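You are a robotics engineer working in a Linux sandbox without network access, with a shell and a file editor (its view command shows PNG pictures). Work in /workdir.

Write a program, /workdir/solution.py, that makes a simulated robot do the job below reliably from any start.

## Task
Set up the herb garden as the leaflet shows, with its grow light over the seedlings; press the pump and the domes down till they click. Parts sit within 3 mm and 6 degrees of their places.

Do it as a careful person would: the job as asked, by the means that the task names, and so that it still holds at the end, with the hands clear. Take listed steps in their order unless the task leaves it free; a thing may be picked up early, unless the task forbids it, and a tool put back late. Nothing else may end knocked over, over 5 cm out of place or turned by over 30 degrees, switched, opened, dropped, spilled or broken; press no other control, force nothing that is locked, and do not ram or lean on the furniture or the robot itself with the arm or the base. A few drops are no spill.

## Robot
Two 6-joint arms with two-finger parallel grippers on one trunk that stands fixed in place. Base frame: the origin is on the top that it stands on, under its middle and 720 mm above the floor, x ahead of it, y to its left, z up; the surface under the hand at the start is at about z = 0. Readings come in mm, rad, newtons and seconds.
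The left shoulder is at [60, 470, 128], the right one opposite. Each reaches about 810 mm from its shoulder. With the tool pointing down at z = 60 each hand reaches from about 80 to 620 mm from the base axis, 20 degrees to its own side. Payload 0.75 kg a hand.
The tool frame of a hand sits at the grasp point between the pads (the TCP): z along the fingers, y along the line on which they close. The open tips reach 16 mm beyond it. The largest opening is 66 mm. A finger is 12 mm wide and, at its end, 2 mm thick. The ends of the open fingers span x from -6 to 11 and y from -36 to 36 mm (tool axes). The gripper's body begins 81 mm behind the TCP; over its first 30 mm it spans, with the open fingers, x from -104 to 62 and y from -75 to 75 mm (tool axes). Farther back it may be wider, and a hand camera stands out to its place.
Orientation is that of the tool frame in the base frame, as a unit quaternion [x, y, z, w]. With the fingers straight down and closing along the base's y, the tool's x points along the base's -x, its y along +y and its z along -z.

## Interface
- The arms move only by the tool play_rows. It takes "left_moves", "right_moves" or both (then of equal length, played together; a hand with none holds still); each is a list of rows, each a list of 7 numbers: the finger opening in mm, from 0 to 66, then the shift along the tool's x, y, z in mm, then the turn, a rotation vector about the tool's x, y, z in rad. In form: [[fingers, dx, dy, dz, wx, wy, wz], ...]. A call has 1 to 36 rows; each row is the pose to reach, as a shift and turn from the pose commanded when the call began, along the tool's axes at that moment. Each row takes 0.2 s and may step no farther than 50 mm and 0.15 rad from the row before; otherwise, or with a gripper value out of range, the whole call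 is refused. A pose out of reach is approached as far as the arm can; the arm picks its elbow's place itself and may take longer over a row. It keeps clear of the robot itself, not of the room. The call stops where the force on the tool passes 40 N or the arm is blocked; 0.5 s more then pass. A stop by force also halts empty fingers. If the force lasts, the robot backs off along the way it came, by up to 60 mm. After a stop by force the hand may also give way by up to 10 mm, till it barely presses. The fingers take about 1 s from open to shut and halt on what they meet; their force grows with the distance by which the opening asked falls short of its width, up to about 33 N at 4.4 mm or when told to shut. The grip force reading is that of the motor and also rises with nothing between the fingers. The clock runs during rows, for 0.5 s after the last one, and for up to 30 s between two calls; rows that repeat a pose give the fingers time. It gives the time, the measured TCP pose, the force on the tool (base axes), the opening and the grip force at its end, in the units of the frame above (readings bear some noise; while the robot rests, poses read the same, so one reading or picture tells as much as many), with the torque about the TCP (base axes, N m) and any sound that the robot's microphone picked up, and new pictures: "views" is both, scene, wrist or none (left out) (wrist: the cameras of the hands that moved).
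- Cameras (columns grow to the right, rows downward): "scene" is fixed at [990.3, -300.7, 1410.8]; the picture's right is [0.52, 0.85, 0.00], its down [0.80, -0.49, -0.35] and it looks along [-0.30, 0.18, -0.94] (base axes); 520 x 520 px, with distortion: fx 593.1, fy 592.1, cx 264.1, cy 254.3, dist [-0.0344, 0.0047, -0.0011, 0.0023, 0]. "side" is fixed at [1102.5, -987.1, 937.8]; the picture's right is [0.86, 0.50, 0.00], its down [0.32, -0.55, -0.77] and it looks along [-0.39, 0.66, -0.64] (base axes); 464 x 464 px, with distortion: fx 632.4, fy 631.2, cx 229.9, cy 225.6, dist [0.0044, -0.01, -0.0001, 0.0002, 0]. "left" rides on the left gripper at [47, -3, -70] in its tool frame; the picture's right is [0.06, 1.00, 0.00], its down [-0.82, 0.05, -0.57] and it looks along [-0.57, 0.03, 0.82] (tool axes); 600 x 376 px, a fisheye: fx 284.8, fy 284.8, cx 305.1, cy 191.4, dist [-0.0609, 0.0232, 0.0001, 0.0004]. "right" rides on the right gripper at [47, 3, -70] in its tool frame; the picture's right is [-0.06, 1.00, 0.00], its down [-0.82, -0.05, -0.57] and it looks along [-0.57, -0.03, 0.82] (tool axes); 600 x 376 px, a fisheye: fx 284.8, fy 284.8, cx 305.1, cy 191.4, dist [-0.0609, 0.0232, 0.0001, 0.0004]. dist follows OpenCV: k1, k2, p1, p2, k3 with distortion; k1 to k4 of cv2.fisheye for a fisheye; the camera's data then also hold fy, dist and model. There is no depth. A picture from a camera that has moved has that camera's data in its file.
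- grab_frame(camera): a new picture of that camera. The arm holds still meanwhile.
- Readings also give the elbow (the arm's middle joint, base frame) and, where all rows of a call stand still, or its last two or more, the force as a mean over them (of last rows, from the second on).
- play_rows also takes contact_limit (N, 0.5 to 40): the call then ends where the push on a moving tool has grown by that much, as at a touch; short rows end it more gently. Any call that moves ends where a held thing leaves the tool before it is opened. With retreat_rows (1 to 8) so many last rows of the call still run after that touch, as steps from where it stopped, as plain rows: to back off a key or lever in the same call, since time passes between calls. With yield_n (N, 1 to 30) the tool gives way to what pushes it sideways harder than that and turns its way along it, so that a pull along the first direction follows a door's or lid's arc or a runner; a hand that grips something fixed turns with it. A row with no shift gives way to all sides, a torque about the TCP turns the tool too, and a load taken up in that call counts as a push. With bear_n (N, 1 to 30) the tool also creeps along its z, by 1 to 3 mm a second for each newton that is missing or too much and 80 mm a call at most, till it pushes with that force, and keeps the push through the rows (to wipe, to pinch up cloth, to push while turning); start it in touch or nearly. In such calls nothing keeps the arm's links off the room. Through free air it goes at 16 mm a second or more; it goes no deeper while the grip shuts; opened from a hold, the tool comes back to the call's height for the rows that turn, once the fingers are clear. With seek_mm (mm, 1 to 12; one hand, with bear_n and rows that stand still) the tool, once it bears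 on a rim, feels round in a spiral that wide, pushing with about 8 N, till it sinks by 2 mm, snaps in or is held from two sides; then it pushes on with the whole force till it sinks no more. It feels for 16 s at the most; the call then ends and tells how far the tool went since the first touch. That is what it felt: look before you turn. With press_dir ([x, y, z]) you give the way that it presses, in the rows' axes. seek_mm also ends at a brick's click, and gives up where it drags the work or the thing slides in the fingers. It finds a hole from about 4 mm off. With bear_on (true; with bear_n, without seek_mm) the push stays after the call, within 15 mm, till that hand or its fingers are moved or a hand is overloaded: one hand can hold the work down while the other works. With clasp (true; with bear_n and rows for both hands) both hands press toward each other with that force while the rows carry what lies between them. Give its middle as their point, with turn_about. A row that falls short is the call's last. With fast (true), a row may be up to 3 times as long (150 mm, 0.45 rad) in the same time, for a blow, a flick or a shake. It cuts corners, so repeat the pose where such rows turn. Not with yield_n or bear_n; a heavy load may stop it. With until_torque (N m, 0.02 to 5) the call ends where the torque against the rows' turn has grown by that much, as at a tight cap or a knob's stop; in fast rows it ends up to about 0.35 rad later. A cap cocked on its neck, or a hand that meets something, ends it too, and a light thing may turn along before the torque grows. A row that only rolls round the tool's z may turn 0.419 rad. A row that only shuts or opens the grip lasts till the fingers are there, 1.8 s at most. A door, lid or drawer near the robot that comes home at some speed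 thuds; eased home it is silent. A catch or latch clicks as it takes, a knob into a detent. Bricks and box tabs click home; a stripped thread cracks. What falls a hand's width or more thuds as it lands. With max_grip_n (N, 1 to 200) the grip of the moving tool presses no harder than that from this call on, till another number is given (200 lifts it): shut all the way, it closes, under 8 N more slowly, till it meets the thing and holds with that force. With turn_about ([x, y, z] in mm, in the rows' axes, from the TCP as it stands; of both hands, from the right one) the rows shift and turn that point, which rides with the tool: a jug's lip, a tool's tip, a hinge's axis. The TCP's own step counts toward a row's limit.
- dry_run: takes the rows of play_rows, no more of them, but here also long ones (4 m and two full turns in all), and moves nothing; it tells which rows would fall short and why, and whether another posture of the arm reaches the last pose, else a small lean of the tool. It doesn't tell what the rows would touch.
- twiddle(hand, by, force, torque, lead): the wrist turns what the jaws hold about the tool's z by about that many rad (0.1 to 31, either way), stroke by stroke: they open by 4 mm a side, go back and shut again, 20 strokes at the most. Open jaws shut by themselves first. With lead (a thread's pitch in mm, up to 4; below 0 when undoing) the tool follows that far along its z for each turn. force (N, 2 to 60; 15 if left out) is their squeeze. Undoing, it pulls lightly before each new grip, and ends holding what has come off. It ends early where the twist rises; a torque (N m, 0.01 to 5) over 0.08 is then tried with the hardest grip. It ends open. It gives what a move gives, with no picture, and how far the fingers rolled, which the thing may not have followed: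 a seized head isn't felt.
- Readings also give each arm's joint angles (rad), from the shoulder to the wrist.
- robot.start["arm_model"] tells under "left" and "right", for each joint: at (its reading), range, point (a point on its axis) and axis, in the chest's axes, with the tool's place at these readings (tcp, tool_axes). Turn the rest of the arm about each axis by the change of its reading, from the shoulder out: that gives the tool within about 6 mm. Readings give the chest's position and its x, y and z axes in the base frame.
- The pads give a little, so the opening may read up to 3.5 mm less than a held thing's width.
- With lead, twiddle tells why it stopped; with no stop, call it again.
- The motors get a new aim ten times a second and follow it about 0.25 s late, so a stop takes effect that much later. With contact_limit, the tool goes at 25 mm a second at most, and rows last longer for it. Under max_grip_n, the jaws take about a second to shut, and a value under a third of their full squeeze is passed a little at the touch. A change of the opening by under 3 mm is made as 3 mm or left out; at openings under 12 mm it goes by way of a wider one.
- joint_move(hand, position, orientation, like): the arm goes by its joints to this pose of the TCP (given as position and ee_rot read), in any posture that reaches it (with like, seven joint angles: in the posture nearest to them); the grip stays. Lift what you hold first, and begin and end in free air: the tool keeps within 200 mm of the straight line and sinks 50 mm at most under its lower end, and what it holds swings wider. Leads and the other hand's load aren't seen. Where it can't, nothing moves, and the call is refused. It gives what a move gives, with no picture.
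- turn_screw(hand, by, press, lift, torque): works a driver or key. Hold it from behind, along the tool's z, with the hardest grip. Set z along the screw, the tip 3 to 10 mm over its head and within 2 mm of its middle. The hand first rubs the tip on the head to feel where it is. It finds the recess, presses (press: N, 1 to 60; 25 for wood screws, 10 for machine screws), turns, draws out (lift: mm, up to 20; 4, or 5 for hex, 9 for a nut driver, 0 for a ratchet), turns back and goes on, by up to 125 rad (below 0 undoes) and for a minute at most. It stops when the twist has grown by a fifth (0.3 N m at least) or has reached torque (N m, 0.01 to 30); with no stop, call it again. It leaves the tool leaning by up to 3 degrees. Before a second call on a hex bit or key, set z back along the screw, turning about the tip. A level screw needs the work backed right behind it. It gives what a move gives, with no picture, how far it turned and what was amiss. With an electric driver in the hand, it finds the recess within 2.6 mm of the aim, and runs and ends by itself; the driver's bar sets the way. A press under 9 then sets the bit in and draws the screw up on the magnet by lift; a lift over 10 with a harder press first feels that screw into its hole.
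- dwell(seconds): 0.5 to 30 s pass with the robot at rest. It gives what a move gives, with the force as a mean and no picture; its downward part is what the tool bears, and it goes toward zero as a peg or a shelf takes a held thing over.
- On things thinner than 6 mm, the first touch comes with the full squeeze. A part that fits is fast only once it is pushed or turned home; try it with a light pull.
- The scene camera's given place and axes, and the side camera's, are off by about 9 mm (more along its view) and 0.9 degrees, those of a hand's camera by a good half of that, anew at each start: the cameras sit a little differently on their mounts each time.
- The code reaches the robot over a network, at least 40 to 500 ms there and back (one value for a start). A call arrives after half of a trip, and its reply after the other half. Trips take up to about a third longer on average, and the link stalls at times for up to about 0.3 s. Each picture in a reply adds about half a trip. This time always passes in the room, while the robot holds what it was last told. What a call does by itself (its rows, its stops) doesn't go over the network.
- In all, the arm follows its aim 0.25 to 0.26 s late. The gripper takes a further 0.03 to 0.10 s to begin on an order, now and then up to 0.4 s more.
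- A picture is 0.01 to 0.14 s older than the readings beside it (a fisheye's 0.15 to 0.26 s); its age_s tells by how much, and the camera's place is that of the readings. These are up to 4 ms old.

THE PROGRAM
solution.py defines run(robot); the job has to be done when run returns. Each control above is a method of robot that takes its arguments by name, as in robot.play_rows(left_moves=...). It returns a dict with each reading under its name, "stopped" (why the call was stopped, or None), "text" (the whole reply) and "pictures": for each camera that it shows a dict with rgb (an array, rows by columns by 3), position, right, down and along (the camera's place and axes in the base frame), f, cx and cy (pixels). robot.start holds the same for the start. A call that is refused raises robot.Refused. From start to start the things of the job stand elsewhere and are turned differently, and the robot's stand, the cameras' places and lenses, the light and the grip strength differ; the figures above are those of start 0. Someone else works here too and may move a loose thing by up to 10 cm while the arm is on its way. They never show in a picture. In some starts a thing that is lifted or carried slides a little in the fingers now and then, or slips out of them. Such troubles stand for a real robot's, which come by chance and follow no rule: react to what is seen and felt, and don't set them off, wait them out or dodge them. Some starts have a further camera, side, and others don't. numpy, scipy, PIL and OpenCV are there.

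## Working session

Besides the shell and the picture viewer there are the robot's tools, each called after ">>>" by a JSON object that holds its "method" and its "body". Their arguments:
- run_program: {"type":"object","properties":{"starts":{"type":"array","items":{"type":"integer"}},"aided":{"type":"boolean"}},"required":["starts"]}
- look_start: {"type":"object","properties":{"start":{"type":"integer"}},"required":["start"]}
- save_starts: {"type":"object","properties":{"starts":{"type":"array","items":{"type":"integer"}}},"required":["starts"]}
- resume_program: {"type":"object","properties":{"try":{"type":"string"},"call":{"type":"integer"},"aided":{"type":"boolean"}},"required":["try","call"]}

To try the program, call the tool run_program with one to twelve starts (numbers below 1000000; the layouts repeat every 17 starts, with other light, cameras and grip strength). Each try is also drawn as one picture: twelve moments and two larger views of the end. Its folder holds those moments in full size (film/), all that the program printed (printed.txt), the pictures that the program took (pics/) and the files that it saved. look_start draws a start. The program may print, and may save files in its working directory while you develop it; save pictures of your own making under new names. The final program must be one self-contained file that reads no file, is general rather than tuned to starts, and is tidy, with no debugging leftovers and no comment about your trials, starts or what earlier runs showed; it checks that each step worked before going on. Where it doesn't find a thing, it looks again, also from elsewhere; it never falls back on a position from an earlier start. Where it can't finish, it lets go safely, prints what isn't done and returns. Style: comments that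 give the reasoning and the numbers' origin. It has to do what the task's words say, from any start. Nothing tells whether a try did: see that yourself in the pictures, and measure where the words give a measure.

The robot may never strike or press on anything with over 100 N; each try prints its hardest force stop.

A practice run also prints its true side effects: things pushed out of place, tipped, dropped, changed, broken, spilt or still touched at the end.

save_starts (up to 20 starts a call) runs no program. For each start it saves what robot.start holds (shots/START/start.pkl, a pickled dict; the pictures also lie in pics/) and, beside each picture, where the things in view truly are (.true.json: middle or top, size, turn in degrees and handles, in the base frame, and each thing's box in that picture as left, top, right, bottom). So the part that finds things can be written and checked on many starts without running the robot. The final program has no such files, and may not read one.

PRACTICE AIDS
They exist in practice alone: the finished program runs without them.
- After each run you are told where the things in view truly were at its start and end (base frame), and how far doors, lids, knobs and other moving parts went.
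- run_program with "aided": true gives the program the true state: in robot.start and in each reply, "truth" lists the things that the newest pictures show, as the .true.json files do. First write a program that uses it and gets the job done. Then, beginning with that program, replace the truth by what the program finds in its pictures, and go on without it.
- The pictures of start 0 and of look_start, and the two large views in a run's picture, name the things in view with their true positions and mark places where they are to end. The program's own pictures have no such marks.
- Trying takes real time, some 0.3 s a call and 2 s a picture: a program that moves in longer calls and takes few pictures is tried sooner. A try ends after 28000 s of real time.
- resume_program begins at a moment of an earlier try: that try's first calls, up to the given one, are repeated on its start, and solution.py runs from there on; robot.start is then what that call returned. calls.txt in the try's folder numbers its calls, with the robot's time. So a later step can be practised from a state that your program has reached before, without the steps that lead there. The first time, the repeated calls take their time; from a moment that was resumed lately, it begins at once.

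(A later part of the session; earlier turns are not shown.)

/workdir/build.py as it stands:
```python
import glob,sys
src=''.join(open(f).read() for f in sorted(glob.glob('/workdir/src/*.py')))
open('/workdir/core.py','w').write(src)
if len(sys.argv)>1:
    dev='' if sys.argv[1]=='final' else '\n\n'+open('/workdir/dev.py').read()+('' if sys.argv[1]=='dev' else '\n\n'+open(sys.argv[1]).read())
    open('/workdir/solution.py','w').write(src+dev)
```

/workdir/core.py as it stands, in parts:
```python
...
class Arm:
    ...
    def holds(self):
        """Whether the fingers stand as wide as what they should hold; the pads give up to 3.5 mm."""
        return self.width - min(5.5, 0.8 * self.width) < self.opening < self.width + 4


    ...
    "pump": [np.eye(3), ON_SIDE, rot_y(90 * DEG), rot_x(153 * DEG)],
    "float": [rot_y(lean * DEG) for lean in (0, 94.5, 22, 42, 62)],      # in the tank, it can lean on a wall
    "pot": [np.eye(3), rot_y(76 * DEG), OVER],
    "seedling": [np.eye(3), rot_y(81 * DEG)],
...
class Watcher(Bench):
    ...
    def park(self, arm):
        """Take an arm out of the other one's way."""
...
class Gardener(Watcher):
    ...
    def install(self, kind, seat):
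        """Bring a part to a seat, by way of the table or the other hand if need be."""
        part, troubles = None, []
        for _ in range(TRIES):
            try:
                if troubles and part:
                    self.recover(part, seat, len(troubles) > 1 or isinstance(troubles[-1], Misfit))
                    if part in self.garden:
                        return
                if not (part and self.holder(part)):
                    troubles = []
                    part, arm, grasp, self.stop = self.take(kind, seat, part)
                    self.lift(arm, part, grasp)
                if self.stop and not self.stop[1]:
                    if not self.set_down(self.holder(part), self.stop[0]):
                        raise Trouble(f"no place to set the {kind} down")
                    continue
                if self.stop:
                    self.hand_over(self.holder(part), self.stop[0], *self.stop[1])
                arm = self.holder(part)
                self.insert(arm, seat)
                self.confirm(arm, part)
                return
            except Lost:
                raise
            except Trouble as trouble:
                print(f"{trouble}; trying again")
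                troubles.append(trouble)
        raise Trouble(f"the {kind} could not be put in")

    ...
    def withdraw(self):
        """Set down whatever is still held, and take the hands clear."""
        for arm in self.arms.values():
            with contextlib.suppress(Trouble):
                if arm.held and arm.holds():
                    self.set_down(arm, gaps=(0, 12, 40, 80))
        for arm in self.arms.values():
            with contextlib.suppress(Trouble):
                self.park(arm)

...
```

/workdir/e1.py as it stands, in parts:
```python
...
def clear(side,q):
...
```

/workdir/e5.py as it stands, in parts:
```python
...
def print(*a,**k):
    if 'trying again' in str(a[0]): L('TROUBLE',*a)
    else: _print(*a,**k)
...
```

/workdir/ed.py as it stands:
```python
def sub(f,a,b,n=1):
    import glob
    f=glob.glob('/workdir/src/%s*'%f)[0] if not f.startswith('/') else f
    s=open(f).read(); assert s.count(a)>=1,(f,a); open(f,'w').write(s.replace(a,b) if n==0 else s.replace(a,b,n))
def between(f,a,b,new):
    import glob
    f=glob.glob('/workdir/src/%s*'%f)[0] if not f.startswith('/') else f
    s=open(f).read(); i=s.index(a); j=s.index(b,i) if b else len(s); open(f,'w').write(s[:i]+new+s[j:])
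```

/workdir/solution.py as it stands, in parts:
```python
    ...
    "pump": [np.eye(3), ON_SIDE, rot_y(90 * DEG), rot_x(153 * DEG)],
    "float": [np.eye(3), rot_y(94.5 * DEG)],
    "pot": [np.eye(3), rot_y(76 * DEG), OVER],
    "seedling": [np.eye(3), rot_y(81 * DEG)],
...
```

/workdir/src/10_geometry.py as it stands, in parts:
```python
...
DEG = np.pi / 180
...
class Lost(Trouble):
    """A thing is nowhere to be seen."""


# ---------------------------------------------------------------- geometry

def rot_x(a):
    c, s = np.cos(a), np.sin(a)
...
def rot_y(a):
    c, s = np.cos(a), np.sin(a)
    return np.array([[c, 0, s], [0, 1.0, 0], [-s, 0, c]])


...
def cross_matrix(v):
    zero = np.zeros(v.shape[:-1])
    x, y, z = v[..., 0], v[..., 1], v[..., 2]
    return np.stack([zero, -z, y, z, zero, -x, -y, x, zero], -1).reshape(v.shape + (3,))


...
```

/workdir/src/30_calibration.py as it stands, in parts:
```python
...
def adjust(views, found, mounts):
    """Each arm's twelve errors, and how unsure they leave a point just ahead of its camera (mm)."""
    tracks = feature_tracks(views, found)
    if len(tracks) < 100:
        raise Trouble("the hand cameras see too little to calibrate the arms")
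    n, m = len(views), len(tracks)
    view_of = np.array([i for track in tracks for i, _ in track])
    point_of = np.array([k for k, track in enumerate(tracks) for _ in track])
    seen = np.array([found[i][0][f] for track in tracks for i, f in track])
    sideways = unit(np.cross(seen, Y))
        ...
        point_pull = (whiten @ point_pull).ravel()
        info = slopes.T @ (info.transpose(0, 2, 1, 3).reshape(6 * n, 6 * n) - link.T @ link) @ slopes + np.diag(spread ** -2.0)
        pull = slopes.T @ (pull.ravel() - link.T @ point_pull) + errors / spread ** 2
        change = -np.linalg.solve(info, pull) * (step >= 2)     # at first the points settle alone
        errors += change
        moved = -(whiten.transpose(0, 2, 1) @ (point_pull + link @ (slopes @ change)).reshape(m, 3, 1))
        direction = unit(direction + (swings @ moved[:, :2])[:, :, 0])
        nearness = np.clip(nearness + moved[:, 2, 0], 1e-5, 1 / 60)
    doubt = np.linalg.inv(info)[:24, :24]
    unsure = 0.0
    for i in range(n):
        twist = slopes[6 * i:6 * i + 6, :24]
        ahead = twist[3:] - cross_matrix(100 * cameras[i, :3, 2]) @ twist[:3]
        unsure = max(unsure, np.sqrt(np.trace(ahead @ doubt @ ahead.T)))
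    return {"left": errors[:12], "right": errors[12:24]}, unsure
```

```bash
cd /workdir && cat src/70_planning.py
```

```text
# ---------------------------------------------------------------- planning

MARGIN = 12.0       # free space round a travelling arm, which cuts corners by some millimetres
BOARD = 8.0         # the boards on which the parts are laid out are this thick
# The links as balls: how far along the line from shoulder to elbow (-1 to 0) and on to the wrist (0 to 1), how far
# aside, and the radius. They are flat, and widest at the elbow with its two motors.
BALLS = np.array([(along, sign * 26, 25) for along in np.arange(-0.5, 0, 0.1) for sign in (1, -1)]
                 + [(along, sign * (30 - 45 * along), 30) for along in np.arange(0, 0.65, 0.09) for sign in (1, -1)]
                 + [(0.72, 0, 45), (0.82, 0, 45), (0.91, 0, 36), (1, 0, 35)])
SWEEP = np.array([650, 650, 500, 280, 280, 130])       # how far from each joint's axis the arm reaches
CONTACT = np.array([2.5, 0, 10])        # the middle of the pads' ends, in the tool's frame
LENS = np.array([47.0, 0, -70])         # and the camera's place


def strain(q):
    """How awkward postures are: infinite near a joint's limit, a stretched elbow or a straight wrist."""
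    bend = q[..., 2] - CRANK
    fine = ((q > JOINT_LOW + 0.12) & (q < JOINT_HIGH - 0.12)).all(-1) & (bend > 0.25) & (q[..., 4] > 0.25) & (np.abs(q[..., 3]) < 2.3)
    return np.where(fine, ramp(bend, 0.6, 0.25) + 0.6 * ramp(q[..., 4], 0.6, 0.25)
                    + 0.15 * np.abs(q[..., 3]) + 0.3 * ramp(np.abs(q[..., 5]), 2, 3), np.inf)


def raised(side, q, height):
    """The posture with the hand so much higher: straight up, or else swung up at the shoulder."""
    tool = forward(side, q)
    straight = joints_for(side, shifted(tool, height * Z))
    if strain(straight) < 1.2 and np.abs(straight - q).max() < 1:
        return straight
    return q - [0, height / norm((tool[:3, 3] - SHOULDER[side])[:2]), 0, 0, 0, 0]


def random_tools(random, side, target, count):
    """Tool poses, yet to be placed, that lean more or less the way from the shoulder to a target, at any roll."""
    toward = target - SHOULDER[side]
    angles = random.uniform([-1.4, -0.4, -np.pi], [1.4, 1.5, np.pi], (count, 3)) + [np.arctan2(toward[1], toward[0]), 0, 0]
    tools = np.tile(np.eye(4), (count, 1, 1))
    tools[:, :3, :3] = Rotation.from_euler("ZYZ", angles * [1, -1, 1] + [0, np.pi, 0]).as_matrix()
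    return tools


class Bench:
    """The table with what stands on it, and the two arms."""

    def __init__(self, robot):
        self.robot = robot
        self.arms = {side: Arm(robot, side) for side in SIDES}
        self.things = []
        self.table = 0.0
        self.random = np.random.default_rng(0)

    def other(self, arm):
        return self.arms["left" if arm.side == "right" else "right"]

    def gaps(self, side, postures, opening, obstacles, load=None, floor=None):
        """For each posture, the least free space round the arm and its load (a thing and its pose in the hand)."""
        chains = [chain(side, q) for q in postures]
        tools = np.array([tool for tool, _, _ in chains])
        skin = hand_shape(round(opening)).skin
        spare = np.where(skin[:, 2] < -60, 2.0, 0)       # the gripper's body is known less well than its fingers
        if load:
            skin, spare = np.vstack([skin, apply(load[1], load[0].shape.skin)]), np.r_[spare, np.zeros(len(load[0].shape.skin))]
        skin = skin @ tools[:, :3, :3].transpose(0, 2, 1) + tools[:, None, :3, 3]
        shares = np.c_[np.maximum(-BALLS[:, 0], 0), 1 - np.abs(BALLS[:, 0]), np.maximum(BALLS[:, 0], 0), BALLS[:, 1]]
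        balls = shares @ np.array([[*points[::2], axes[1]] for _, points, axes in chains])
        gaps = np.minimum((skin[..., 2] - spare).min(1) - (self.table + BOARD if floor is None else floor), 25)
        # The robot won't bring a hand up to the box on which its arm stands.
        gaps = np.minimum(gaps, np.maximum(np.abs(skin - SHOULDER[side])[..., :2].max(-1) - 108, skin[..., 2] - 135).min(1))
        for points, thickness, cap in ((skin, spare, 27), (balls, BALLS[:, 2], 70)):
            low, high = points.min(1) - cap, points.max(1) + cap
            for thing in obstacles:
                corners = thing.corners
                near = ((low < corners.max(0)) & (high > corners.min(0))).all(1)
                if near.any():
                    gaps[near] = np.minimum(gaps[near], (thing.distance(points[near], cap) - thickness).min(1))
        if load and load[0].kind in BALANCE:
            in_hand = np.array([local(tool @ load[1], centres) for tool, centres in zip(tools, balls)])
            gaps = np.minimum(gaps, (load[0].shape.distance(in_hand) - BALLS[:, 2]).min(1))
        return gaps

    def arm_gaps(self, arm, postures):
        obstacles = [thing for thing in self.things if thing is not arm.held] + self.other(arm).pieces()
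        return self.gaps(arm.side, postures, arm.opening, obstacles, arm.held and (arm.held, arm.in_hand))

    def route(self, arm, goal):
        """A free path to a posture, or None. Low and plain ways come first, so that what slips does not fall far."""
        side, start, known = arm.side, arm.q, {}
        ends = list(zip((start, goal), self.arm_gaps(arm, [start, goal])))
        if ends[1][1] < -2.5:       # more than an error of measurement
            return None

        def rows(way):
            path = []
            for a, b in itertools.pairwise(way):
                key = a.tobytes() + b.tobytes()
                if key not in known:
                    known[key] = self.stretch(arm, a, b, ends)
                if known[key] is None:
                    return None
                path += known[key]
            return path

        for a, b in sorted(itertools.product((0, 30, 60, 100, 150, 210), repeat=2), key=lambda pair: sum(pair) + 0.3 * max(pair)):
            path = rows([start, raised(side, start, a), raised(side, goal, b), goal])
            if path is not None:
                return path
        # Else a tree of random steps grows from either end, till the two see each other.
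        trees = [[[start]], [[goal]]]
        for step in range(500):
            tree, other = trees[step % 2], trees[1 - step % 2]
            way = tree[int(len(tree) * self.random.random() ** 0.5)]
            if self.random.random() < 4 / (step / 10 + 5):
                tool = forward(side, way[-1])
                new = joints_for(side, shifted(tool, self.random.uniform(0, 90) * Z - self.random.uniform(0, 120) * tool[:3, 2]))
            else:
                new = way[-1] + self.random.random() * (0.5 * (other[-1][-1] - way[-1]) + self.random.normal(0, [0.3, 0.3, 0.4, 0.6, 0.5, 0.8]))
            if np.isinf(strain(new)) or rows([way[-1], new]) is None:
                continue
            tree.append(way + [new])
            nearest = min(other, key=lambda branch: np.abs(branch[-1] - new) @ SWEEP)
            if rows([new, nearest[-1]]) is not None:
                way = (tree[-1] + nearest[::-1])[::-1 if step % 2 else 1]
                for i in range(len(way) - 2, 0, -1):
                    if rows([way[i - 1], way[i + 1]]) is not None:
                        del way[i]
                return rows(way)
        return None

    def stretch(self, arm, a, b, ends):
        """The rows from one posture to another, shorter where space is tight; None if they aren't free."""
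        sweep = np.abs(b - a) @ SWEEP * (1.5 if arm.held and arm.held.kind in BALANCE else 1)
        if sweep < 0.5:
            return []
        shares = np.linspace(0, 1, int(sweep / 30) + 3)
        postures = a + np.outer(shares, b - a)
        tools = np.array([forward(arm.side, q) for q in postures])
        places = tools[:, :3, 3]
        # Near its ends a path need be no freer than they are.
        wanted = np.min([np.minimum(gap - 2 + 0.05 * norm(places - forward(arm.side, q)[:3, 3]), MARGIN) for q, gap in ends], 0)
        gaps = np.zeros(len(postures))
        for chunk in (np.s_[2::4], np.s_[0::4], np.s_[1::2]):       # most ways fail at the first few postures
            gaps[chunk] = self.arm_gaps(arm, postures[chunk])
            if (gaps[chunk] < wanted[chunk]).any():
                return None
        turns = norm(np.diff(tools[:, :3, :3], axis=0).reshape(-1, 9)) / np.sqrt(2)
        rows = np.maximum(norm(np.diff(places, axis=0)) / np.clip(1.6 * gaps[1:], 12, 38), turns / 0.125)
        rows = np.r_[0, np.cumsum(rows)]
        return [a + share * (b - a) for share in np.interp(np.linspace(0, rows[-1], int(rows[-1]) + 2)[1:], rows, shares)] + [b]

    def vantages(self, arm, subject, points, distance, earlier, steep):
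        """Postures, best first, from which the camera sees a subject's points, and not as in the earlier views."""
        target = points.mean(0)
        tools = random_tools(self.random, arm.side, target, 700)
        sights = tools[:, :3, :3] @ arm.camera[:3, :3] @ unit([0, -0.3, 1])     # the fingers fill the picture's lower half
        stretch = 1 + 0.6 * self.random.random(len(tools)) ** 2
        eyes = target - sights * distance * stretch[:, None]
        tools[:, :3, 3] = eyes - tools[:, :3, :3] @ arm.camera[:3, 3]
        postures = joints_for(arm.side, tools)
        costs = 0.3 * strain(postures) + 0.25 * np.abs(postures - arm.q).max(1) + 1.5 * stretch + (angle_between(sights, -Z) - steep) ** 2
        for view in earlier:
            costs += 2 * ramp(angle_between(sights, target - view.place), 1.1, 0)
        blinds = [thing for thing in self.things + self.other(arm).pieces() if thing not in (subject, arm.held) and thing.kind != "unknown"]
        order = np.argsort(costs)[:min(200, np.isfinite(costs).sum())]
        costs = [costs[i] + 3 * hidden(eyes[i], points, blinds + [Thing(arm.held.kind, tools[i] @ arm.in_hand)] if arm.held else blinds).mean()
                 for i in order]
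        for i in order[np.argsort(costs)]:
            if self.arm_gaps(arm, postures[i:i + 1])[0] > MARGIN + 2:
                yield postures[i]


def opening_for(width):
    return min(OPEN, width + 16)


@functools.cache
def grasps_of(kind):
    """Every tool pose (in the part's frame) in which the hand can close on the part, with width and cost."""
    shape, found = SHAPES[kind], []
    leans = np.arange(0, 140, 7.5) if kind in ROUND else np.arange(-180, 180, 15 if kind == "light" else 7.5)
    for (site, closing, width, depth, cost), lean, flip in itertools.product(GRIPS[kind], leans * DEG, (1, -1)):
        along = turn(closing * lean) @ (X if closing[2] else -Z)
        axes = np.c_[np.cross(flip * closing, along), flip * closing, along]
        grasp = pose(site - axes @ [CONTACT[0], 0, 16 - depth], axes)
        shut, wide = hand_shape(round(width + 1)).skin, hand_shape(round(opening_for(width))).skin
        gaps = [shape.distance(apply(grasp, shut)) + np.where(shut[:, 2] < -60, -5, 1),
                shape.distance(apply(grasp, wide)) - 1, shape.distance(apply(grasp, wide - 20 * Z)) - 1,
                shape.distance(apply(grasp, [LENS])) - 30]      # any closer, the part would blind the camera
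        if min(map(np.min, gaps)) > 0:
            found.append((grasp, width, cost + (0 if kind == "light" else 0.5 * lean ** 2)))
    return tuple(map(np.array, zip(*found)))


def twins_of(kind):
    """The turns about a part's upright axis that leave it the same."""
    count = 24 if kind in ROUND else 2 if kind == "pump" else 1
    return np.array([pose(axes=rot_z(2 * np.pi * k / count)) for k in range(count)])


def lift_for(kind, grasp, width):
    """How far above its place a part has to be let go, for the fingers' sake."""
    if kind not in GUARD:
        return 0.0
    return max(0.0, GUARD[kind] + 3 - apply(grasp, hand_shape(round(width), False).corners)[:, 2].min())


BACK = 35.0         # a hand comes at a part from this far back, and leaves the same way
BACKED = pose(-BACK * Z)
LIFT = 25.0


def parting(kind, width):
    """How far the fingers open in the garden, where there is little room. The light leans a little once it is free."""
    return opening_for(width) if kind == "light" else min(OPEN, width + 9)


class Station:
    """A pose of a part, and what it costs to hold it there with each arm, grasp and twin (an entry). The
    costs begin as those of the postures; the room round the hand is checked only for those that get chosen."""

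    def __init__(self, bench, part, frame, grasps, final=False):
        self.bench, self.part, self.pose, self.final = bench, part, frame, final
        self.grasps, self.widths, self.own_costs = grasps
        self.rise = CLEAR[part.kind] if final else LIFT
        self.tools = frame @ twins_of(part.kind)[None] @ self.grasps[:, None]
        lifts = np.array([lift_for(part.kind, *pair) if final else 0 for pair in zip(self.grasps, self.widths)])[:, None]
        up = self.tools + pose(self.rise * Z) - np.eye(4)
        self.tools[..., 2, 3] += lifts
        self.floor = min(apply(frame, part.shape.corners)[:, 2].min() + 1, bench.table + BOARD)
        # In the garden the hand leaves upward, unless the light's bar is in the way.
        away = up if final and part.kind != "light" else self.tools @ BACKED
        self.postures = np.array([joints_for(side, np.array([self.tools, away, up])) for side in SIDES])
        self.costs = strain(self.postures).max(1) + self.own_costs[:, None] + (lifts / 22) ** 2
        self.costs[np.abs(self.postures - self.postures[:, :1]).max((1, 4)) > 0.9] = np.inf
        self.costs += 0.3 * (1 + self.tools[..., 2, 2]) + turning_load(part.kind, frame, self.tools)
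        if final and part.kind == "light":          # held by its bar, it would tilt in the fingers and jam
            self.costs += 3 * ((self.grasps @ pose(CONTACT))[:, 2, 3, None] > 190)
        if final and part.kind != "deck":           # the hand's camera should look toward the part's foot
            cameras = self.grasps @ bench.arms["right"].mount
            self.costs += 0.8 * ramp(angle_between(cameras[:, :3, 2], -cameras[:, :3, 3]), 0.4, 0.7)[:, None]
        self.costs[:, self.tools[..., 2, 3] - 50 * self.tools[..., 2, 2] < self.floor + 20] = np.inf
        self.checked = np.zeros(self.costs.shape, bool)

    def check(self, entry, least=1.0):
        """Add what the lack of room costs."""
        side, grasp, twin = entry
        self.checked[entry] = True
        obstacles = [thing for thing in self.bench.things if thing is not self.part]
        tool, width, gap = self.tools[grasp, twin], self.widths[grasp], np.inf
        openings = (parting(self.part.kind, width) if self.final else opening_for(width), width)
        for end, opening in zip(self.postures[side, 1:, grasp, twin], openings):
            if gap > least:
                path = joints_for(SIDES[side], np.array([tool, *line(tool, forward(SIDES[side], end), 24)]))
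                gap = min(gap, self.bench.gaps(SIDES[side], path, opening, obstacles, floor=self.floor).min())
        self.costs[entry] += 1.2 * ramp(gap, 9, 1) if gap > least else np.inf

    def best(self, side, grasp):
        return side, grasp, int(self.costs[side, grasp].argmin())

    def choose(self, side):
        """The best entry for an arm and the first grasp, or None. What was planned with may have come out
        a little differently, so the room may be less than a plan asks for."""
        for _ in range(self.costs.shape[2] + 1):
            entry = self.best(SIDES.index(side), 0)
            if np.isinf(self.costs[entry]):
                break
            if self.checked[entry]:
                return entry
            self.check(entry, least=-2.0)
        return None


def turning_load(kind, frame, tools):
    """The cost of a long part's weight, which turns it most easily round the line on which the fingers close."""
    if kind not in BALANCE:
        return 0.0
    torque = np.cross(apply(frame, BALANCE[kind]) - (tools[..., :3, 3] + tools[..., :3, :3] @ CONTACT), Z)
    return (np.sum(torque * tools[..., :3, 1], -1) / 60) ** 2 + (norm(torque) / 120) ** 2


LEG = 2.0       # the cost of setting a part down and taking it anew


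def cheapest(start, spots, end):
    """The cheapest checked chain of at most three legs: a list of (station, entry, station, entry), and its cost."""
    stations = [start, *spots, end]
    least = np.array([station.costs.min(2).ravel() for station in stations])
    legs = (least[:, None] + least[None]).min(2) + LEG
    for _ in range(2500):
        np.fill_diagonal(legs, 0)
        totals = legs[0, :-1, None] + legs[:-1, :-1] + legs[None, :-1, -1]
        if np.isinf(totals.min()):
            break
        stops = list(dict.fromkeys([0, *np.unravel_index(totals.argmin(), totals.shape), len(stations) - 1]))
        chain_, unchecked = [], []
        for i, j in itertools.pairwise(stops):
            side, grasp = np.unravel_index((least[i] + least[j]).argmin(), start.costs.shape[:2])
            chain_.append((stations[i], stations[i].best(side, grasp), stations[j], stations[j].best(side, grasp)))
            unchecked += [k_entry for k_entry in ((i, chain_[-1][1]), (j, chain_[-1][3])) if not stations[k_entry[0]].checked[k_entry[1]]]
        if not unchecked:
            return chain_, totals.min()
        # The first and the last station are common to all chains, so what they rule out is ruled out for good.
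        k, entry = min(unchecked, key=lambda pair: 0 < pair[0] < len(stations) - 1)
        stations[k].check(entry)
        least[k] = stations[k].costs.min(2).ravel()
        legs[k] = legs[:, k] = (least[k] + least).min(1) + LEG
    return None, np.inf


def spots_for(bench, part, tank, grasps, anywhere):
    """Stations at which a part can be set down. The table is bare along the tank's two sides; anywhere
    else a board's edge may lie under the part, which only flat parts don't mind."""
    obstacles = [thing for thing in bench.things if thing is not part]
    places = apply(tank.pose, [(x, sign * y, 0) for x in (-65, 0, 65) for sign in (1, -1) for y in (105, 130, 155)])
    if anywhere:
        ends = [thing.centre[1] for thing in bench.things if thing.kind in LEVEL] + [-330, 330]
        places = np.vstack([places, bench.random.uniform([300, min(ends), bench.table], [610, max(ends), bench.table], (150, 3))])
    bare = np.arange(len(places)) < 18
    room = np.min([thing.distance(places + 25 * Z, 90) for thing in obstacles], 0) - 0.05 * np.abs(places[:, 0] - 350) + 40 * bare
    chosen = []
    for i in np.argsort(-room):
        if places[i, 0] < 630 and all(norm(places[i] - places[j]) > (50 if bare[i] else 80) for j in chosen):
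            chosen.append(i)
    spots = []
    for i, rest in itertools.product(chosen[:12 if anywhere else 4], RESTS[part.kind][:3 if part.kind == "pump" else 2]):
        upright = abs(rest[2, 2]) > 0.99
        for yaw in [0] if upright and part.kind in ROUND else np.arange(8) * np.pi / (8 if upright and part.kind == "pump" else 4):
            frame = resting(part.kind, rot_z(yaw) @ rest, places[i])
            skin = apply(frame, part.shape.skin)
            if skin[:, 0].max() < 670 and min(thing.distance(skin, 20).min() for thing in obstacles) > MARGIN:
                spots.append(Station(bench, part, frame, grasps))
                spots[-1].costs += 0.3 * (not upright) + (not bare[i]) * (2 if upright and part.kind in ROUND else 0.5)
    return spots


def plan_for(bench, part, tank, start, end):
    """The first leg of the cheapest way from the start to the end, or None."""
    grasps = start.grasps, start.widths, start.own_costs
    legs, cost = cheapest(start, [], end)
    for anywhere, enough in ((False, 2 * LEG + 1.5), (True, 12)):
        if cost > enough and (part.kind != "light" or anywhere):
            legs, cost = min((legs, cost), cheapest(start, spots_for(bench, part, tank, grasps, anywhere), end), key=lambda plan: plan[1])
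    return legs, cost


def hand_over_for(bench, part, start, end):
    """For a part too long to be turned on the table: the cheapest pose in the air at which one hand can
    pass it to the other. Gives the entries at the start and at the end, that pose and the cost."""
    usable = []
    for station in (start, end):
        order = np.array(np.unravel_index(np.argsort(station.costs, None), station.costs.shape)).T
        for entry in order[:min(260, np.isfinite(station.costs).sum())]:
            if not station.checked[tuple(entry)]:
                station.check(tuple(entry))
        usable.append([entry for entry in map(tuple, order) if station.checked[entry] and np.isfinite(station.costs[entry])][:60])
    if not all(usable):
        return None
    frames = np.tile(np.eye(4), (900, 1, 1))
    frames[:, :3, :3] = Rotation.random(len(frames), rng=bench.random).as_matrix()
    frames[:, :3, 3] = bench.random.uniform([330, -120, 250], [520, 120, 380], (len(frames), 3)) - frames[:, :3, :3] @ part.middle
    costs, postures = [], []
    for station, entries in zip((start, end), usable):
        tools = np.array([frames @ station.grasps[grasp] for _, grasp, _ in entries])
        postures.append(np.array([joints_for(SIDES[entry[0]], np.array([tool, tool @ BACKED]))
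                                  for entry, tool in zip(entries, tools)]))
        load = np.array([turning_load(part.kind, frame, tools[:, k]) for k, frame in enumerate(frames)]).T
        travel = np.abs(postures[-1][:, 0] - np.array([station.postures[side, 0, grasp, twin] for side, grasp, twin in entries])[:, None]).sum(-1)
        costs.append(strain(postures[-1]).max(1) + load + 0.06 * np.nan_to_num(travel) + np.array([station.costs[entry] for entry in entries])[:, None])
    pairs = []
    for (i, giver), (j, taker) in itertools.product(*map(enumerate, usable)):
        if giver[0] != taker[0] and norm(start.grasps[giver[1], :3, 3] - end.grasps[taker[1], :3, 3]) > 55:
            pairs += [(costs[0][i, k] + costs[1][j, k], i, j, k) for k in np.argsort(costs[0][i] + costs[1][j])[:2]]
    obstacles = [thing for thing in bench.things if thing is not part]
    for cost, i, j, k in sorted(pair for pair in pairs if np.isfinite(pair[0]))[:400]:
        giver, taker = usable[0][i], usable[1][j]
        giving = arm_pieces(SIDES[giver[0]], postures[0][i, 0, k], opening_for(start.widths[giver[1]]))
        if (bench.gaps(SIDES[taker[0]], postures[1][j, :, k], opening_for(end.widths[taker[1]]), obstacles + giving).min() > 20
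                and bench.gaps(SIDES[giver[0]], postures[0][i, :, k], OPEN, obstacles, (part, inverse(start.grasps[giver[1]]))).min() > 20):
            return giver, taker, frames[k], cost + 2 * LEG
    return None


STROKE = 40.0       # how far a fingertip pushes a part that is boxed in


def stroke_for(bench, side, part, tank):
    """The tool's poses at the beginning and the end of a push with shut fingers that gains a part the most room; or None."""
    obstacles = [thing for thing in bench.things if thing is not part]

    def room(points):
        return np.min([thing.distance(points, 90) for thing in obstacles], 0)

    # Fingertips close to the part, each with a way that leads into it and takes it neither into something nor to the table's edge.
    skin, count = apply(part.pose, part.shape.skin), 40000
    floor = skin[:, 2].min() + 1
    tips = bench.random.choice(skin, count) + bench.random.normal(0, 6, (count, 3))
    tips = tips[(np.abs(part.distance(tips, 20) - 7) < 2.5) & (tips[:, 2] > floor + 5) & (room(tips) > 3)]
    ways = unit(bench.random.normal(0, [1, 1, 0], (len(tips), 3)))
    depths = -np.min([part.distance(tips + travel * ways, 20) for travel in (10, 14, 18, 22)], 0)
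    gains = np.array([room(part.centre + travel * ways) for travel in (8, STROKE)]) - room(part.centre[None])
    good = (depths > 1.5) & (gains > [[-1.5], [-4]]).all(0) & (part.centre[0] + STROKE * ways[:, 0] < max(620, part.centre[0]))
    costs = 0.6 * ramp(depths, 6, 1) - gains[1] / STROKE - 0.5 * ways @ unit((part.centre - tank.centre) * [1, 1, 0])
    if not good.any():
        return None
    chosen = bench.random.choice(np.flatnonzero(good), 8000)
    begins = random_tools(bench.random, side, part.centre, len(chosen))
    begins[:, :3, 3] = tips[chosen] - begins[:, :3, :3] @ [CONTACT[0], 0, 14]
    ends = begins.copy()
    ends[:, :3, 3] += STROKE * ways[chosen]
    postures = joints_for(side, np.array([begins @ BACKED, begins, ends, ends @ BACKED]))
    costs = costs[chosen] + 0.3 * strain(postures).max(0) + np.where(np.ptp(postures, axis=0).max(1) < 0.9, 0, np.inf)
    order = np.argsort(costs)[:np.isfinite(costs).sum()]
    for some in np.array_split(order, len(order) // 100 + 1) if len(order) else ():
        for i in some[bench.gaps(side, postures[1, some], 0, obstacles + [part], floor=floor) > 1]:
            ways_in, way_on = np.linspace(postures[0, i], postures[1, i], 4), [*np.linspace(postures[1, i], postures[2, i], 4), postures[3, i]]
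            if min(bench.gaps(side, ways_in, 0, obstacles + [part], floor=floor).min(), bench.gaps(side, way_on, 0, obstacles, floor=floor).min()) > 1:
                return begins[i], ends[i]
    return None
```

```bash
cd /workdir && cat src/80_survey.py; cat dev.py e5.py
```

```text
# ------------------------------------------------------- looking at the table

STOCK = {"tank": 1, "leaflet": 1, "deck": 1, "light": 1, "pot": 3, "pump": 1, "float": 1, "dome": 3, "seedling": 3}
TABLE_LOW, TABLE_HIGH = np.array([150, -660]), np.array([720, 660])     # as far as the arms could work
COARSE, FINE = (8, 6, 4, 3, 2, 1.5, 1.2), (4, 3, 2, 1.5, 1.2)           # how far the rounds of a fit seek

# Postures of the right arm for the first look round; the left arm mirrors them. They turn every joint
# widely, for the calibration, and keep the hand 170 mm up, over all that lies on the table. Each gives
# waist angle, reach and height of the hand, heading of its lean off the waist, lean and roll.
ROUND_TRIP = [(0, 380, 240, 0, 10, 0), (-5, 520, 200, 0, 25, 0), (-8, 470, 270, 0, 25, 120), (-12, 330, 270, 0, 5, 165),
              (12, 430, 300, 0, 20, 150), (25, 560, 230, 35, 35, 60), (30, 590, 260, 0, 45, 160), (48, 500, 280, 0, 30, 130),
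              (45, 600, 260, 0, 55, 0), (35, 430, 220, -40, 15, -50), (42, 520, 210, 0, 10, -100), (20, 500, 190, -55, 30, -150),
              (45, 380, 260, 0, 5, -150), (28, 330, 330, 0, 45, 0), (8, 450, 260, 50, 40, 100), (20, 360, 200, 0, -10, 150),
              (15, 300, 270, 0, -10, 0)]


def round_trip_posture(side, waist, reach, height, heading, lean, roll):
    waist, heading, roll = np.array([waist, heading, roll]) * (DEG if side == "right" else -DEG)
    place = SHOULDER[side] * [1, 1, 0] + [reach * np.cos(waist), reach * np.sin(waist), height]
    return joints_for(side, pose(place, hand_axes(waist + heading, lean * DEG, roll - heading)))


def right_edge(views, height):
    """The y of the table's right end: the line on which the pictures agree that wood and floor meet."""
    xs, ys = np.r_[170:320:10, 600:680:10], np.arange(-700, -440, 2.0)
    points = np.stack([*np.meshgrid(xs, ys, indexing="ij"), np.full((len(xs), len(ys)), height)], -1)
    steps, counts = np.zeros((len(ys) - 4, 3)), np.full(len(ys) - 4, 20.0)
    for view in views:
        pixels = view.project(points)
        seen = in_picture(view, points) & (sample(free_pixels(view), pixels) > 0) & (norm(points - view.place) < 600)
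        tint = sample(tints(view), pixels)
        seen = seen[:, 4:] & seen[:, :-4]
        steps += (np.clip((tint[:, 4:] - tint[:, :-4]) * [1, 1, 0.3], -0.1, 0.1) * seen[..., None]).sum(0)
        counts += seen.sum(0)
    return ys[2 + (norm(steps) / counts).argmax()]


def block(kind, low, high):
    """A space to keep out of."""
    return Thing(kind, np.eye(4), Shape().box(low, high, pitch=500))


def some_points(thing):
    return apply(thing.pose, thing.shape.skin[::len(thing.shape.skin) // 24 + 1])


def verdict(thing, least=0.42):
    """Whether the last fit found the thing, in the newest picture too; None if the pictures show too little of
    its place. Glass has a faint outline."""
    if thing.shown < 15:
        return None
    return bool(min(thing.support, thing.supports[-1] + 0.1) > least * (0.8 if thing.kind == "dome" else 1))


class Watcher(Bench):
    """Moves the arms through free air, and keeps what is known of the table true."""

    def __init__(self, robot):
        super().__init__(robot)
        self.garden = []            # the tank and the parts that are in it
        self.first_place = None     # where the tank stood when it was first seen

    @property
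    def tank(self):
        return self.garden[0]

    @property
    def scenery(self):
        """What stands still and can be seen."""
        return [thing for thing in self.things if thing.kind in STOCK and not self.holder(thing)]

    def holder(self, part):
        return next((arm for arm in self.arms.values() if arm.held is part), None)

    @contextlib.contextmanager
    def keeping_off(self, blocks):
        self.things += blocks
        try:
            yield
        finally:
            self.things = [thing for thing in self.things if thing not in blocks]

    def go(self, arm, goal):
        if np.isnan(goal).any():
            raise Trouble(f"a place is out of the {arm.side} arm's reach")
        path = self.route(arm, goal)
        if path is None and not self.other(arm).held:
            self.park(self.other(arm))
            path = self.route(arm, goal)
        if path is None:
            raise Trouble(f"no free way for the {arm.side} arm")
        if path:
            arm.follow(path)

    def park(self, arm):
        """Take an arm out of the other one's way."""
        goal = round_trip_posture(arm.side, 5, 330, 270, 0, 10, np.clip(arm.q[5] / DEG, -120, 120) * (1 if arm.side == "right" else -1))
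        if np.abs(goal - arm.q)[:5].max() > 0.05:
            path = self.route(arm, goal)
            if path is None:
                raise Trouble(f"the {arm.side} arm can't get clear")
            arm.follow(path)

    def look(self, arm):
        view = View(arm.side, self.robot.grab_frame(camera=arm.side)["pictures"][arm.side])
        view.q = arm.reading
        view.cover = [Thing("fingers", arm.tool, hand_shape(round(arm.opening), False)), *self.other(arm).pieces()]
        view.cover += [Thing(thing.kind, thing.pose, original=thing) for thing in self.things if self.holder(thing)]
        arm.locate(view)
        return view

    def take_stand(self, arm, subject, points, distance, earlier, steep):
        """Go where the camera sees a subject's points from a new side, further off if need be; tells whether there was a way."""
        for stretch in (1, 1.5):
            for goal in itertools.islice(self.vantages(arm, subject, points, distance * stretch, earlier, steep), 3):
                path = self.route(arm, goal)
                if path:
                    arm.follow(path)
                    return True
        return False

    def study(self, arm, subject, points, distance, count, earlier=(), steep=0.6):
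        """The earlier views and so many more of a subject's points, as far as there is a way."""
        views = list(earlier)
        for _ in range(count):
            if self.take_stand(arm, subject, points, distance, views, steep):
                views.append(self.look(arm))
        return views

    def look_round(self, shuffle):
        """Pictures of the whole table from the free hands; with shuffle, from other places than before."""
        views = []
        for arm in self.arms.values():
            if arm.held:
                continue
            for stop in ROUND_TRIP:
                stop = stop + shuffle * self.random.uniform([-6, -40, 0, -15, -12, -25], [6, 40, 30, 15, 8, 25])
                goal = round_trip_posture(arm.side, *stop)
                path = np.isfinite(strain(goal)) and self.arm_gaps(arm, [goal])[0] > MARGIN and self.route(arm, goal)
                if path:
                    arm.follow(path)
                    views.append(self.look(arm))
            self.park(arm)
        return views

    def calibrate(self, views):
        mounts = {side: arm.mount for side, arm in self.arms.items()}
        errors, unsure = adjust(views, [features(view, free_pixels(view)) for view in views], mounts)
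        for side, arm in self.arms.items():
            own = [view for view in views if view.name == side]
            arm.errors, arm.cast = errors[side], colour_cast(own)
            for view in own:
                arm.locate(view)
                view.cache.clear()
        return unsure

    def survey(self):
        """Calibrate the arms and find everything on the table."""
        # Until then the arms keep over a slab as high as the parts, and off the places where leaflet and chair can be.
        self.things = [block("unknown", *corners) for corners in (
            ((150, -700, 0), (720, 700, 125)), ((0, -350, 0), (190, 350, 270)), ((270, -1000, 0), (365, -490, 165)))]
        for arm in self.arms.values():
            self.park(arm)
        views = []
        for attempt in range(3):
            views = views[-34:] + self.look_round(shuffle=attempt > 0)
            self.calibrate(views)
            volume, found = Volume(views, TABLE_LOW, TABLE_HIGH, BOARD / 2), []
            for kind, count in STOCK.items():
                for _ in range(count):
                    thing = search(kind, volume, found)
                    if thing:
                        found.append(thing)
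                        volume.take_out(thing)
            missing = [kind for kind, count in STOCK.items() if sum(thing.kind == kind for thing in found) < count]
            if not missing:
                break
        else:
            raise Trouble("can't find: " + ", ".join(missing))
        self.garden, self.table, self.first_place = found[:1], found[0].pose[2, 3], found[0].centre
        # The back of a chair stands against the table's right end.
        edge = min(right_edge(views, self.table), min(thing.corners[:, 1].min() for thing in found))
        self.things = found + [block("chair", (275, -1100, -50), (362, edge + 8, 165))]

    def refit(self, thing, views, reaches=COARSE):
        """Fit a thing to new pictures, the tank with all that is in it, and give the verdict. If they don't bear it out,
        nothing changes."""
        group = self.garden if thing is self.tank else [thing]
        before = [member.pose for member in group]
        tilt = {"tank": 0.3, "deck": 2, "light": 2}.get(thing.kind, 6)
        lean = np.cross(thing.pose[:3, 2], Z)
        if thing.kind in ROUND and thing.pose[2, 2] > np.cos(5 * DEG):       # what nearly stands upright most likely does
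            thing.pose, tilt = pose(thing.centre) @ pose(axes=turn(lean)) @ pose(-thing.centre) @ thing.pose, 1.5
        fit([Freedom(group, pose(thing.centre), [tilt, tilt, 5, 4, 4, 3])], views, self.scenery, reaches)
        if verdict(thing):
            if thing.kind == "deck":
                set_way_round(thing, views, self.scenery)
            return True
        for member, frame in zip(group, before):
            member.pose = frame
        return verdict(thing)

    def inspect(self, arm, thing):
        """Measure a thing with the camera of the arm that is to work on it, since the two arms disagree by some
        millimetres. Whatever has gone from its place, there or close by, is sought. Gives the views."""
        views = self.study(arm, thing, some_points(thing), 110 + 0.6 * thing.radius, 2)
        if not self.refit(thing, views):
            views = self.study(arm, thing, some_points(thing), 150 + 0.6 * thing.radius, 1, views)
            found = self.refit(thing, views)
            if found is None or (self.holder(thing) and not found):
                raise Trouble(f"the {thing.kind} can't be seen well")
            if not found:
                self.find_again(thing)
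                raise Trouble(f"the {thing.kind} was not where it had been")
        for other in self.scenery:
            if other is not thing and other.kind in LEVEL and other not in self.garden and norm(other.centre - thing.centre) < 160 + other.radius:
                shown = presence(other, views, self.scenery)
                if shown is not None and shown < 0.25:
                    self.find_again(other)
        return views

    def find_again(self, thing):
        """Seek a thing that was moved or has fallen: round its last place, then further off, then all over the table."""
        group = self.garden if thing is self.tank else [thing]
        kind = "closed tank" if any(member.kind == "deck" for member in group[1:]) else thing.kind
        place, views = np.r_[thing.centre[:2], self.table + 20], []
        self.things = [other for other in self.things if other not in group]
        # Meanwhile the arms keep out of where it may be: 100 mm round, as far as another worker would move it.
        half = (thing.high - thing.low).max() / 2 + 100
        top = self.table + 25 + (max(member.corners[:, 2].max() for member in group) if thing is self.tank else min(thing.high[2], 105))
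        try:
            with self.keeping_off([block("unknown", place - [half, half, 20], np.r_[place[:2] + half, top])]):
                for reach in (half + 30, half + 200, 1000):
                    if reach < 1000:
                        arm = min(self.arms.values(), key=lambda arm: norm(SHOULDER[arm.side] - place) + 300 * bool(arm.held))
                        if not self.other(arm).held:
                            self.park(self.other(arm))
                        ring = place + 0.4 * reach * np.array([X, Y, -X, -Y, 0 * X])
                        views = self.study(arm, thing, ring, 190 + 0.3 * reach, 4, views, steep=0.4)
                    else:
                        views += self.look_round(shuffle=True)
                    for base in (BOARD / 2, DECK_TOP)[:1 + (thing is not self.tank)]:
                        volume = Volume(views, np.maximum(place[:2] - reach, TABLE_LOW), np.minimum(place[:2] + reach, TABLE_HIGH), self.table + base)
                        for other in self.scenery:
                            volume.take_out(other)
                        found = search(kind, volume, self.scenery, thing.pose if reach < 1000 else None)
                        if found:
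                            move = found.pose @ inverse(thing.pose)
                            for member in group:
                                member.pose = move @ member.pose
                            return
        finally:
            self.things += group
        raise Lost(f"can't find the {thing.kind} again")
# ---- development harness
import os, pickle, sys, threading, time, traceback
np.set_printoptions(linewidth=200, suppress=True, precision=2)
cv2.setNumThreads(1)
LOG = None
def log(*a):
    print(*a, file=LOG, flush=True)
def watchdog(sec):
    global LOG
    LOG = open('log.txt', 'w')
    tm = threading.Timer(sec, lambda: (log('WATCHDOG'), os._exit(3))); tm.daemon = True; tm.start()
    return tm
def pack(view):
    d = {k: v for k, v in view.__dict__.items() if k not in ('cache', 'rgb')}
    d['png'] = cv2.imencode('.png', view.rgb)[1]
    return d
def unpack(d):
    v = View.__new__(View); v.__dict__.update({k: x for k, x in d.items() if k != 'png'}); v.rgb = cv2.imdecode(d['png'], 1); v.cache = {}
    return v
import copy, json, re
STATE=dict(calls=0,n=0,depth=0,t=0.0)
RESUME=None   # path of a checkpoint
STOP_AFTER=99
TRIES=6
LENIENT=()
class Spy:
    def __init__(s,robot): s.r=robot; s.start=robot.start; s.Refused=robot.Refused; s.truth={}
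    def _done(s,rep):
        STATE['calls']+=1; STATE['t']=rep.get('time_s',STATE['t'])
        if rep.get('truth'): s.truth=rep['truth']
        return rep
    def grab_frame(s,**k): return s._done(s.r.grab_frame(**k))
    def play_rows(s,**k):
        rep=s._done(s.r.play_rows(**k))
        extra=[l for l in rep['text'].split('\n') if not re.match(r'(time_s|left_|right_|chest|(left|right) joints allow)',l) and l.strip() and 'stops so far' not in l]
        if extra or rep['stopped']: L('  REPLY',rep['stopped'],extra)
        return rep
def L(*a): log('%4d %4.0f'%(STATE['calls'],STATE['t']),' '*STATE['depth']+' '.join(map(str,a)))
def brief(a):
    if isinstance(a,Arm): return a.side[0].upper()
    if isinstance(a,Thing): return '%s%s'%(a.kind,a.centre.round(1))
    if isinstance(a,np.ndarray): return str(a[:3,3].round(1)) if a.shape==(4,4) else str(a.round(1)) if a.size<7 else '..'
    if isinstance(a,View): return 'v%d'%a.n
    if isinstance(a,(list,tuple)): return '['+' '.join(map(brief,a))+']'
    if isinstance(a,(float,np.floating)): return '%.2f'%a
    return str(a) if isinstance(a,(int,str,bool,np.bool_,Exception,type(None))) else '?'
def traced(cls,name,after=None,enter=True):
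    f=getattr(cls,name)
    def g(self,*a,**k):
        if enter: L(name,*map(brief,a))
        STATE['depth']+=1
        try: r=f(self,*a,**k)
        except Exception as e: L('!!',name,repr(e)); raise
        finally: STATE['depth']-=1
        if after: L('='+name,after(self,r,*a))
        return r
    setattr(cls,name,g)
def light_view(v):
    d={k:x for k,x in v.__dict__.items() if k not in('cache','rgb','cover')}
    d['cover']=[(c.kind,c.pose,getattr(c.shape,'key',None),id(c.original)) for c in v.cover]
    return d
_hs=hand_shape
def hand_shape(o,whole=True):
    s=_hs(o,whole); s.key=(o,whole); return s
_fit=fit
def fit(freedoms,views,scenery,reaches,slack=0.7):
    things=list({t:0 for f in freedoms for t in f.things}); before={t:t.pose for t in things+scenery}
    r=_fit(freedoms,views,scenery,reaches,slack)
    if STATE.get('quiet'): return r
    STATE['n']+=1
    with open('fits.pkl','ab') as f:
        pickle.dump(dict(n=STATE['n'],calls=STATE['calls'],views=[light_view(v) for v in views],things={id(t):(t.kind,p,t.pose) for t,p in before.items()},scenery=[id(t) for t in scenery],
            freedoms=[([id(t) for t in fr.things],fr.pivot,fr.spread) for fr in freedoms],reaches=reaches,slack=slack,cams=r,truth=STATE['spy'].truth),f)
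    heads=list({fr.things[0]:0 for fr in freedoms})
    L('fit#%d'%STATE['n'],[v.n for v in views],' | '.join('%s %.2f%s d%s r%s'%(t.kind,t.support,np.round(t.supports,1),(t.centre-apply(before[t],t.middle)).round(1),(twist_to(before[t],t.pose)[:3]/DEG).round(1)) for t in heads))
    return r
_search=search
def search(kind,volume,scenery,last=None):
    STATE['quiet']=True
    try: t=_search(kind,volume,scenery,last)
    finally: STATE['quiet']=False
    L('search',kind,t and '%s %.2f up %.2f'%(t.centre.round(),t.support,t.pose[2,2])); return t
_look=Watcher.look
def look(self,arm):
    v=_look(self,arm); v.n=STATE['calls']; os.makedirs('v',exist_ok=True); cv2.imwrite('v/%d.png'%v.n,v.rgb[...,::-1]); return v
Watcher.look=look
def off(G,part,seat):
    F=inverse(G.tank.pose@seat)@part.pose
    return 'off %s tilt %s'%(F[:3,3].round(1),(turn_of(F[:3,:3])/DEG).round(1))
def tru(G,kind):
    T=[t for t in (STATE['spy'].truth if STATE.get('spy') else []) if isinstance(t,dict)]
    tank=[t for t in T if 'tank' in t['name']]
    if not tank: return ''
    F=pose(np.r_[tank[0]['centre'][:2],0],rot_z(np.arctan2(G.tank.pose[1,0],G.tank.pose[0,0])))@pose(13.8*X)
    key={'seedling':'basil','light':'grow light'}.get(kind,kind)
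    return 'TRUE '+' '.join('%s z%s t%s'%(local(F,t['centre'])[:2].round(),t['foot_top_z'],t['tilt']) for t in T if key in t['name'] and (np.abs(local(F,t['centre'])[:2])<[150,60]).all())
for n in 'survey find_again lift set_down hand_over insert recover draw_tank nudge'.split(): traced(Gardener,n)
traced(Gardener,'grip',lambda G,r,arm,part,g,w:'opening %.1f lean %.0f camup %.1f at %s'%(arm.opening,angle_between(arm.tool[:3,2],-Z)/DEG,arm.tool[2,0],apply(g,CONTACT).round()),False)
traced(Gardener,'plan',lambda G,r,*a:brief(r),False)
traced(Gardener,'watch',lambda G,r,*a:len(r),False)
traced(Gardener,'sight',lambda G,r,arm,seat,*w:off(G,arm.held,seat)+' w %.1f slip %s'%(arm.opening,(arm.tool[:3,:3]@(arm.in_hand-arm.gripped)[:3,3]).round(1)),False)
traced(Gardener,'enter',None)
traced(Gardener,'press_home',lambda G,r,arm,seat,*a:'%s h %.1f'%(r,G.height(arm,seat)),False)
traced(Gardener,'reached',lambda G,r,*a:'%.1f'%r,False)
traced(Gardener,'sits',lambda G,r,part:'%s %s %s'%(r,off(G,part,G.seats[part]),tru(G,part.kind)),False)
_straight=Arm.straight
def straight(A,goal,step=12,free=True):
    _straight(A,goal,step,free)
    if step==4: L('tap',(A.tool[:3,3]-goal[:3,3]).round(1))
Arm.straight=straight
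traced(Arm,'lower',lambda A,r,goal,st:'%s %s'%(r,(A.tool[:3,3]-goal[:3,3]).round(1)),False)
traced(Arm,'push',lambda A,r,q,p,f:'%s %s F%s'%(f[2],(A.tool[:3,3]).round(1),A.reply[A.side+'_ft_force']),False)
_follow=Arm.follow
def follow(A,path,free=True):
    a=(A.reading,A.command); _follow(A,path,free)
    with open('moves.pkl','ab') as f: pickle.dump((STATE['calls'],A.side,A.held and A.held.kind,free,len(path),*a,np.asarray(path)[-1]-A.errors[:6],A.reading),f)
Arm.follow=follow
_install=Gardener.install
def install(self,kind,seat):
    k=STATE['step']=STATE.get('step',0)+1
    if k<STATE.get('skip',0): return
    if k>STOP_AFTER: raise Trouble('dev stop')
    r=self.robot; self.robot=None; keep=[(a,a.reply) for a in self.arms.values()]
    for a in self.arms.values(): a.robot=None; a.reply={}
    with open('cp%d.pkl'%k,'wb') as f: Pk(f).dump(dict(G={n:x for n,x in self.__dict__.items() if n!='survey'},calls=STATE['calls'],step=k))
    self.robot=r
    for a,rep in keep: a.robot=r; a.reply=rep
    L('######## step',k,kind,'cpu %.0f'%time.process_time()); t0=STATE['t']
    try: _install(self,kind,seat); STATE.setdefault('res',[]).append('%s %.0f'%(kind[:4],STATE['t']-t0))
    except Trouble as e:
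        STATE.setdefault('res',[]).append('%s FAIL'%kind[:4])
        if k<4 or isinstance(e,Lost): raise
        for a in self.arms.values():
            if a.held: self.set_down(a)
Gardener.install=install
_sits=Gardener.sits
Gardener.sits=lambda G,part:_sits(G,part) or (part.kind in LENIENT and norm(part.centre-apply(G.tank.pose@G.seats[part],part.middle))<9)
_print=print
def print(*a,**k):
    if 'trying again' in str(a[0]): L('TROUBLE',*a)
    else: _print(*a,**k)
class Pk(pickle.Pickler):
    def reducer_override(s,o): return (eval,(o.__name__,)) if isinstance(o,type) and o.__name__ in('Thing','Shape','Arm','View') else NotImplemented
def run(robot):
    tm=watchdog(5400); spy=STATE['spy']=Spy(robot)
    try:
        if RESUME and robot.start['time_s']>5:
            C=pickle.load(open(RESUME,'rb')); G=Gardener.__new__(Gardener); G.__dict__.update(C['G']); G.robot=spy
            for t in G.things:
                if t.kind in SHAPES: t.shape=SHAPES[t.kind]
            for a in G.arms.values(): a.robot=spy
            G.__dict__.setdefault('tried',[]); G.__dict__.setdefault('first_place',G.tank.centre)
            STATE.update(calls=C['calls'],skip=C['step']); G.survey=lambda:None
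        else: G=Gardener(spy)
        G.work(); G.withdraw(); print('DONE',G.undone())
    except Exception as e:
        log(traceback.format_exc()); print('END',repr(e)[:100])
    L('cpu',time.process_time()); print(STATE.get('res'))
    tm.cancel()
```

```bash
cd /workdir && python3 - <<'E'
from ed import *
sub('55','''    "float": [rot_y(lean * DEG) for lean in (0, 94.5, 22, 42, 62)],      # in the tank, it can lean on a wall
''','''    "float": [np.eye(3), rot_y(94.5 * DEG)],
''')
sub('30','''    """Each arm's twelve errors, and how unsure they leave a point just ahead of its camera (mm)."""''','''    """Each arm's twelve errors."""''')
sub('30','''    doubt = np.linalg.inv(info)[:24, :24]
    unsure = 0.0
    for i in range(n):
        twist = slopes[6 * i:6 * i + 6, :24]
        ahead = twist[3:] - cross_matrix(100 * cameras[i, :3, 2]) @ twist[:3]
        unsure = max(unsure, np.sqrt(np.trace(ahead @ doubt @ ahead.T)))
    return {"left": errors[:12], "right": errors[12:24]}, unsure
''','''    return {"left": errors[:12], "right": errors[12:24]}
''')
sub('80','''        errors, unsure = adjust(''','''        errors = adjust(''')
sub('80','''                view.cache.clear()
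        return unsure
''','''                view.cache.clear()
''')
sub('10','''    """A thing is nowhere to be seen."""
''','''    """A thing is nowhere to be seen."""


# What ends a step but not the job; a picture that shows too little can also upset the arithmetic.
MISHAPS = (Trouble, ArithmeticError, LookupError, ValueError, cv2.error)
''')
sub('90','''            except Trouble as trouble:
                print(f"{trouble}; trying again")''','''            except MISHAPS as trouble:
                print(f"{trouble}; trying again")''')
sub('90','''            with contextlib.suppress(Trouble):
                if arm.held and arm.holds():''','''            with contextlib.suppress(*MISHAPS):
                if arm.held and arm.holds():''')
sub('90','''            with contextlib.suppress(Trouble):
                self.park(arm)''','''            with contextlib.suppress(*MISHAPS):
                self.park(arm)''')
sub('90','''    except Trouble as trouble:
        print("Stopped:", trouble)''','''    except MISHAPS as trouble:
        print("Stopped:", trouble)''')
E
grep -n "unsure\|calibrate(" src/*.py mock.py | head; python3 build.py e5.py && time python3 mock.py 0 5 16 2>&1 | tail -12
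```

```text
src/80_survey.py:148:    def calibrate(self, views):
src/80_survey.py:168:            self.calibrate(views)
0 done in 14 calls 529 pics 179 t 827 cpu 23
5 done in 14 calls 629 pics 201 t 977 cpu 28
16 done in 14 calls 554 pics 177 t 893 cpu 19
real	1m7.070s
user	1m10.283s
sys	0m0.422s
```

```bash
cd /workdir && sed -i 's/^TRIES=6$//' e5.py && python3 build.py e5.py && grep -n "^TRIES" solution.py; ls runs | tail -20; free -m; df -h /workdir | tail -1
```

```text
1898:TRIES = 14                              # steps and retries for one part
013_start13
013_start15
013_start16
013_start3
013_start4
013_start7
013_start8
014_start1
014_start10
014_start15
014_start16
014_start4
014_start7
015_start4
016_start102
016_start105
016_start108
016_start110
016_start113
016_start116
               total        used        free      shared  buff/cache   available
Mem:            3984         361        3544          13         312        3623
Swap:              0           0           0
/dev/vda        252G  5.1G   77G   7% /
```

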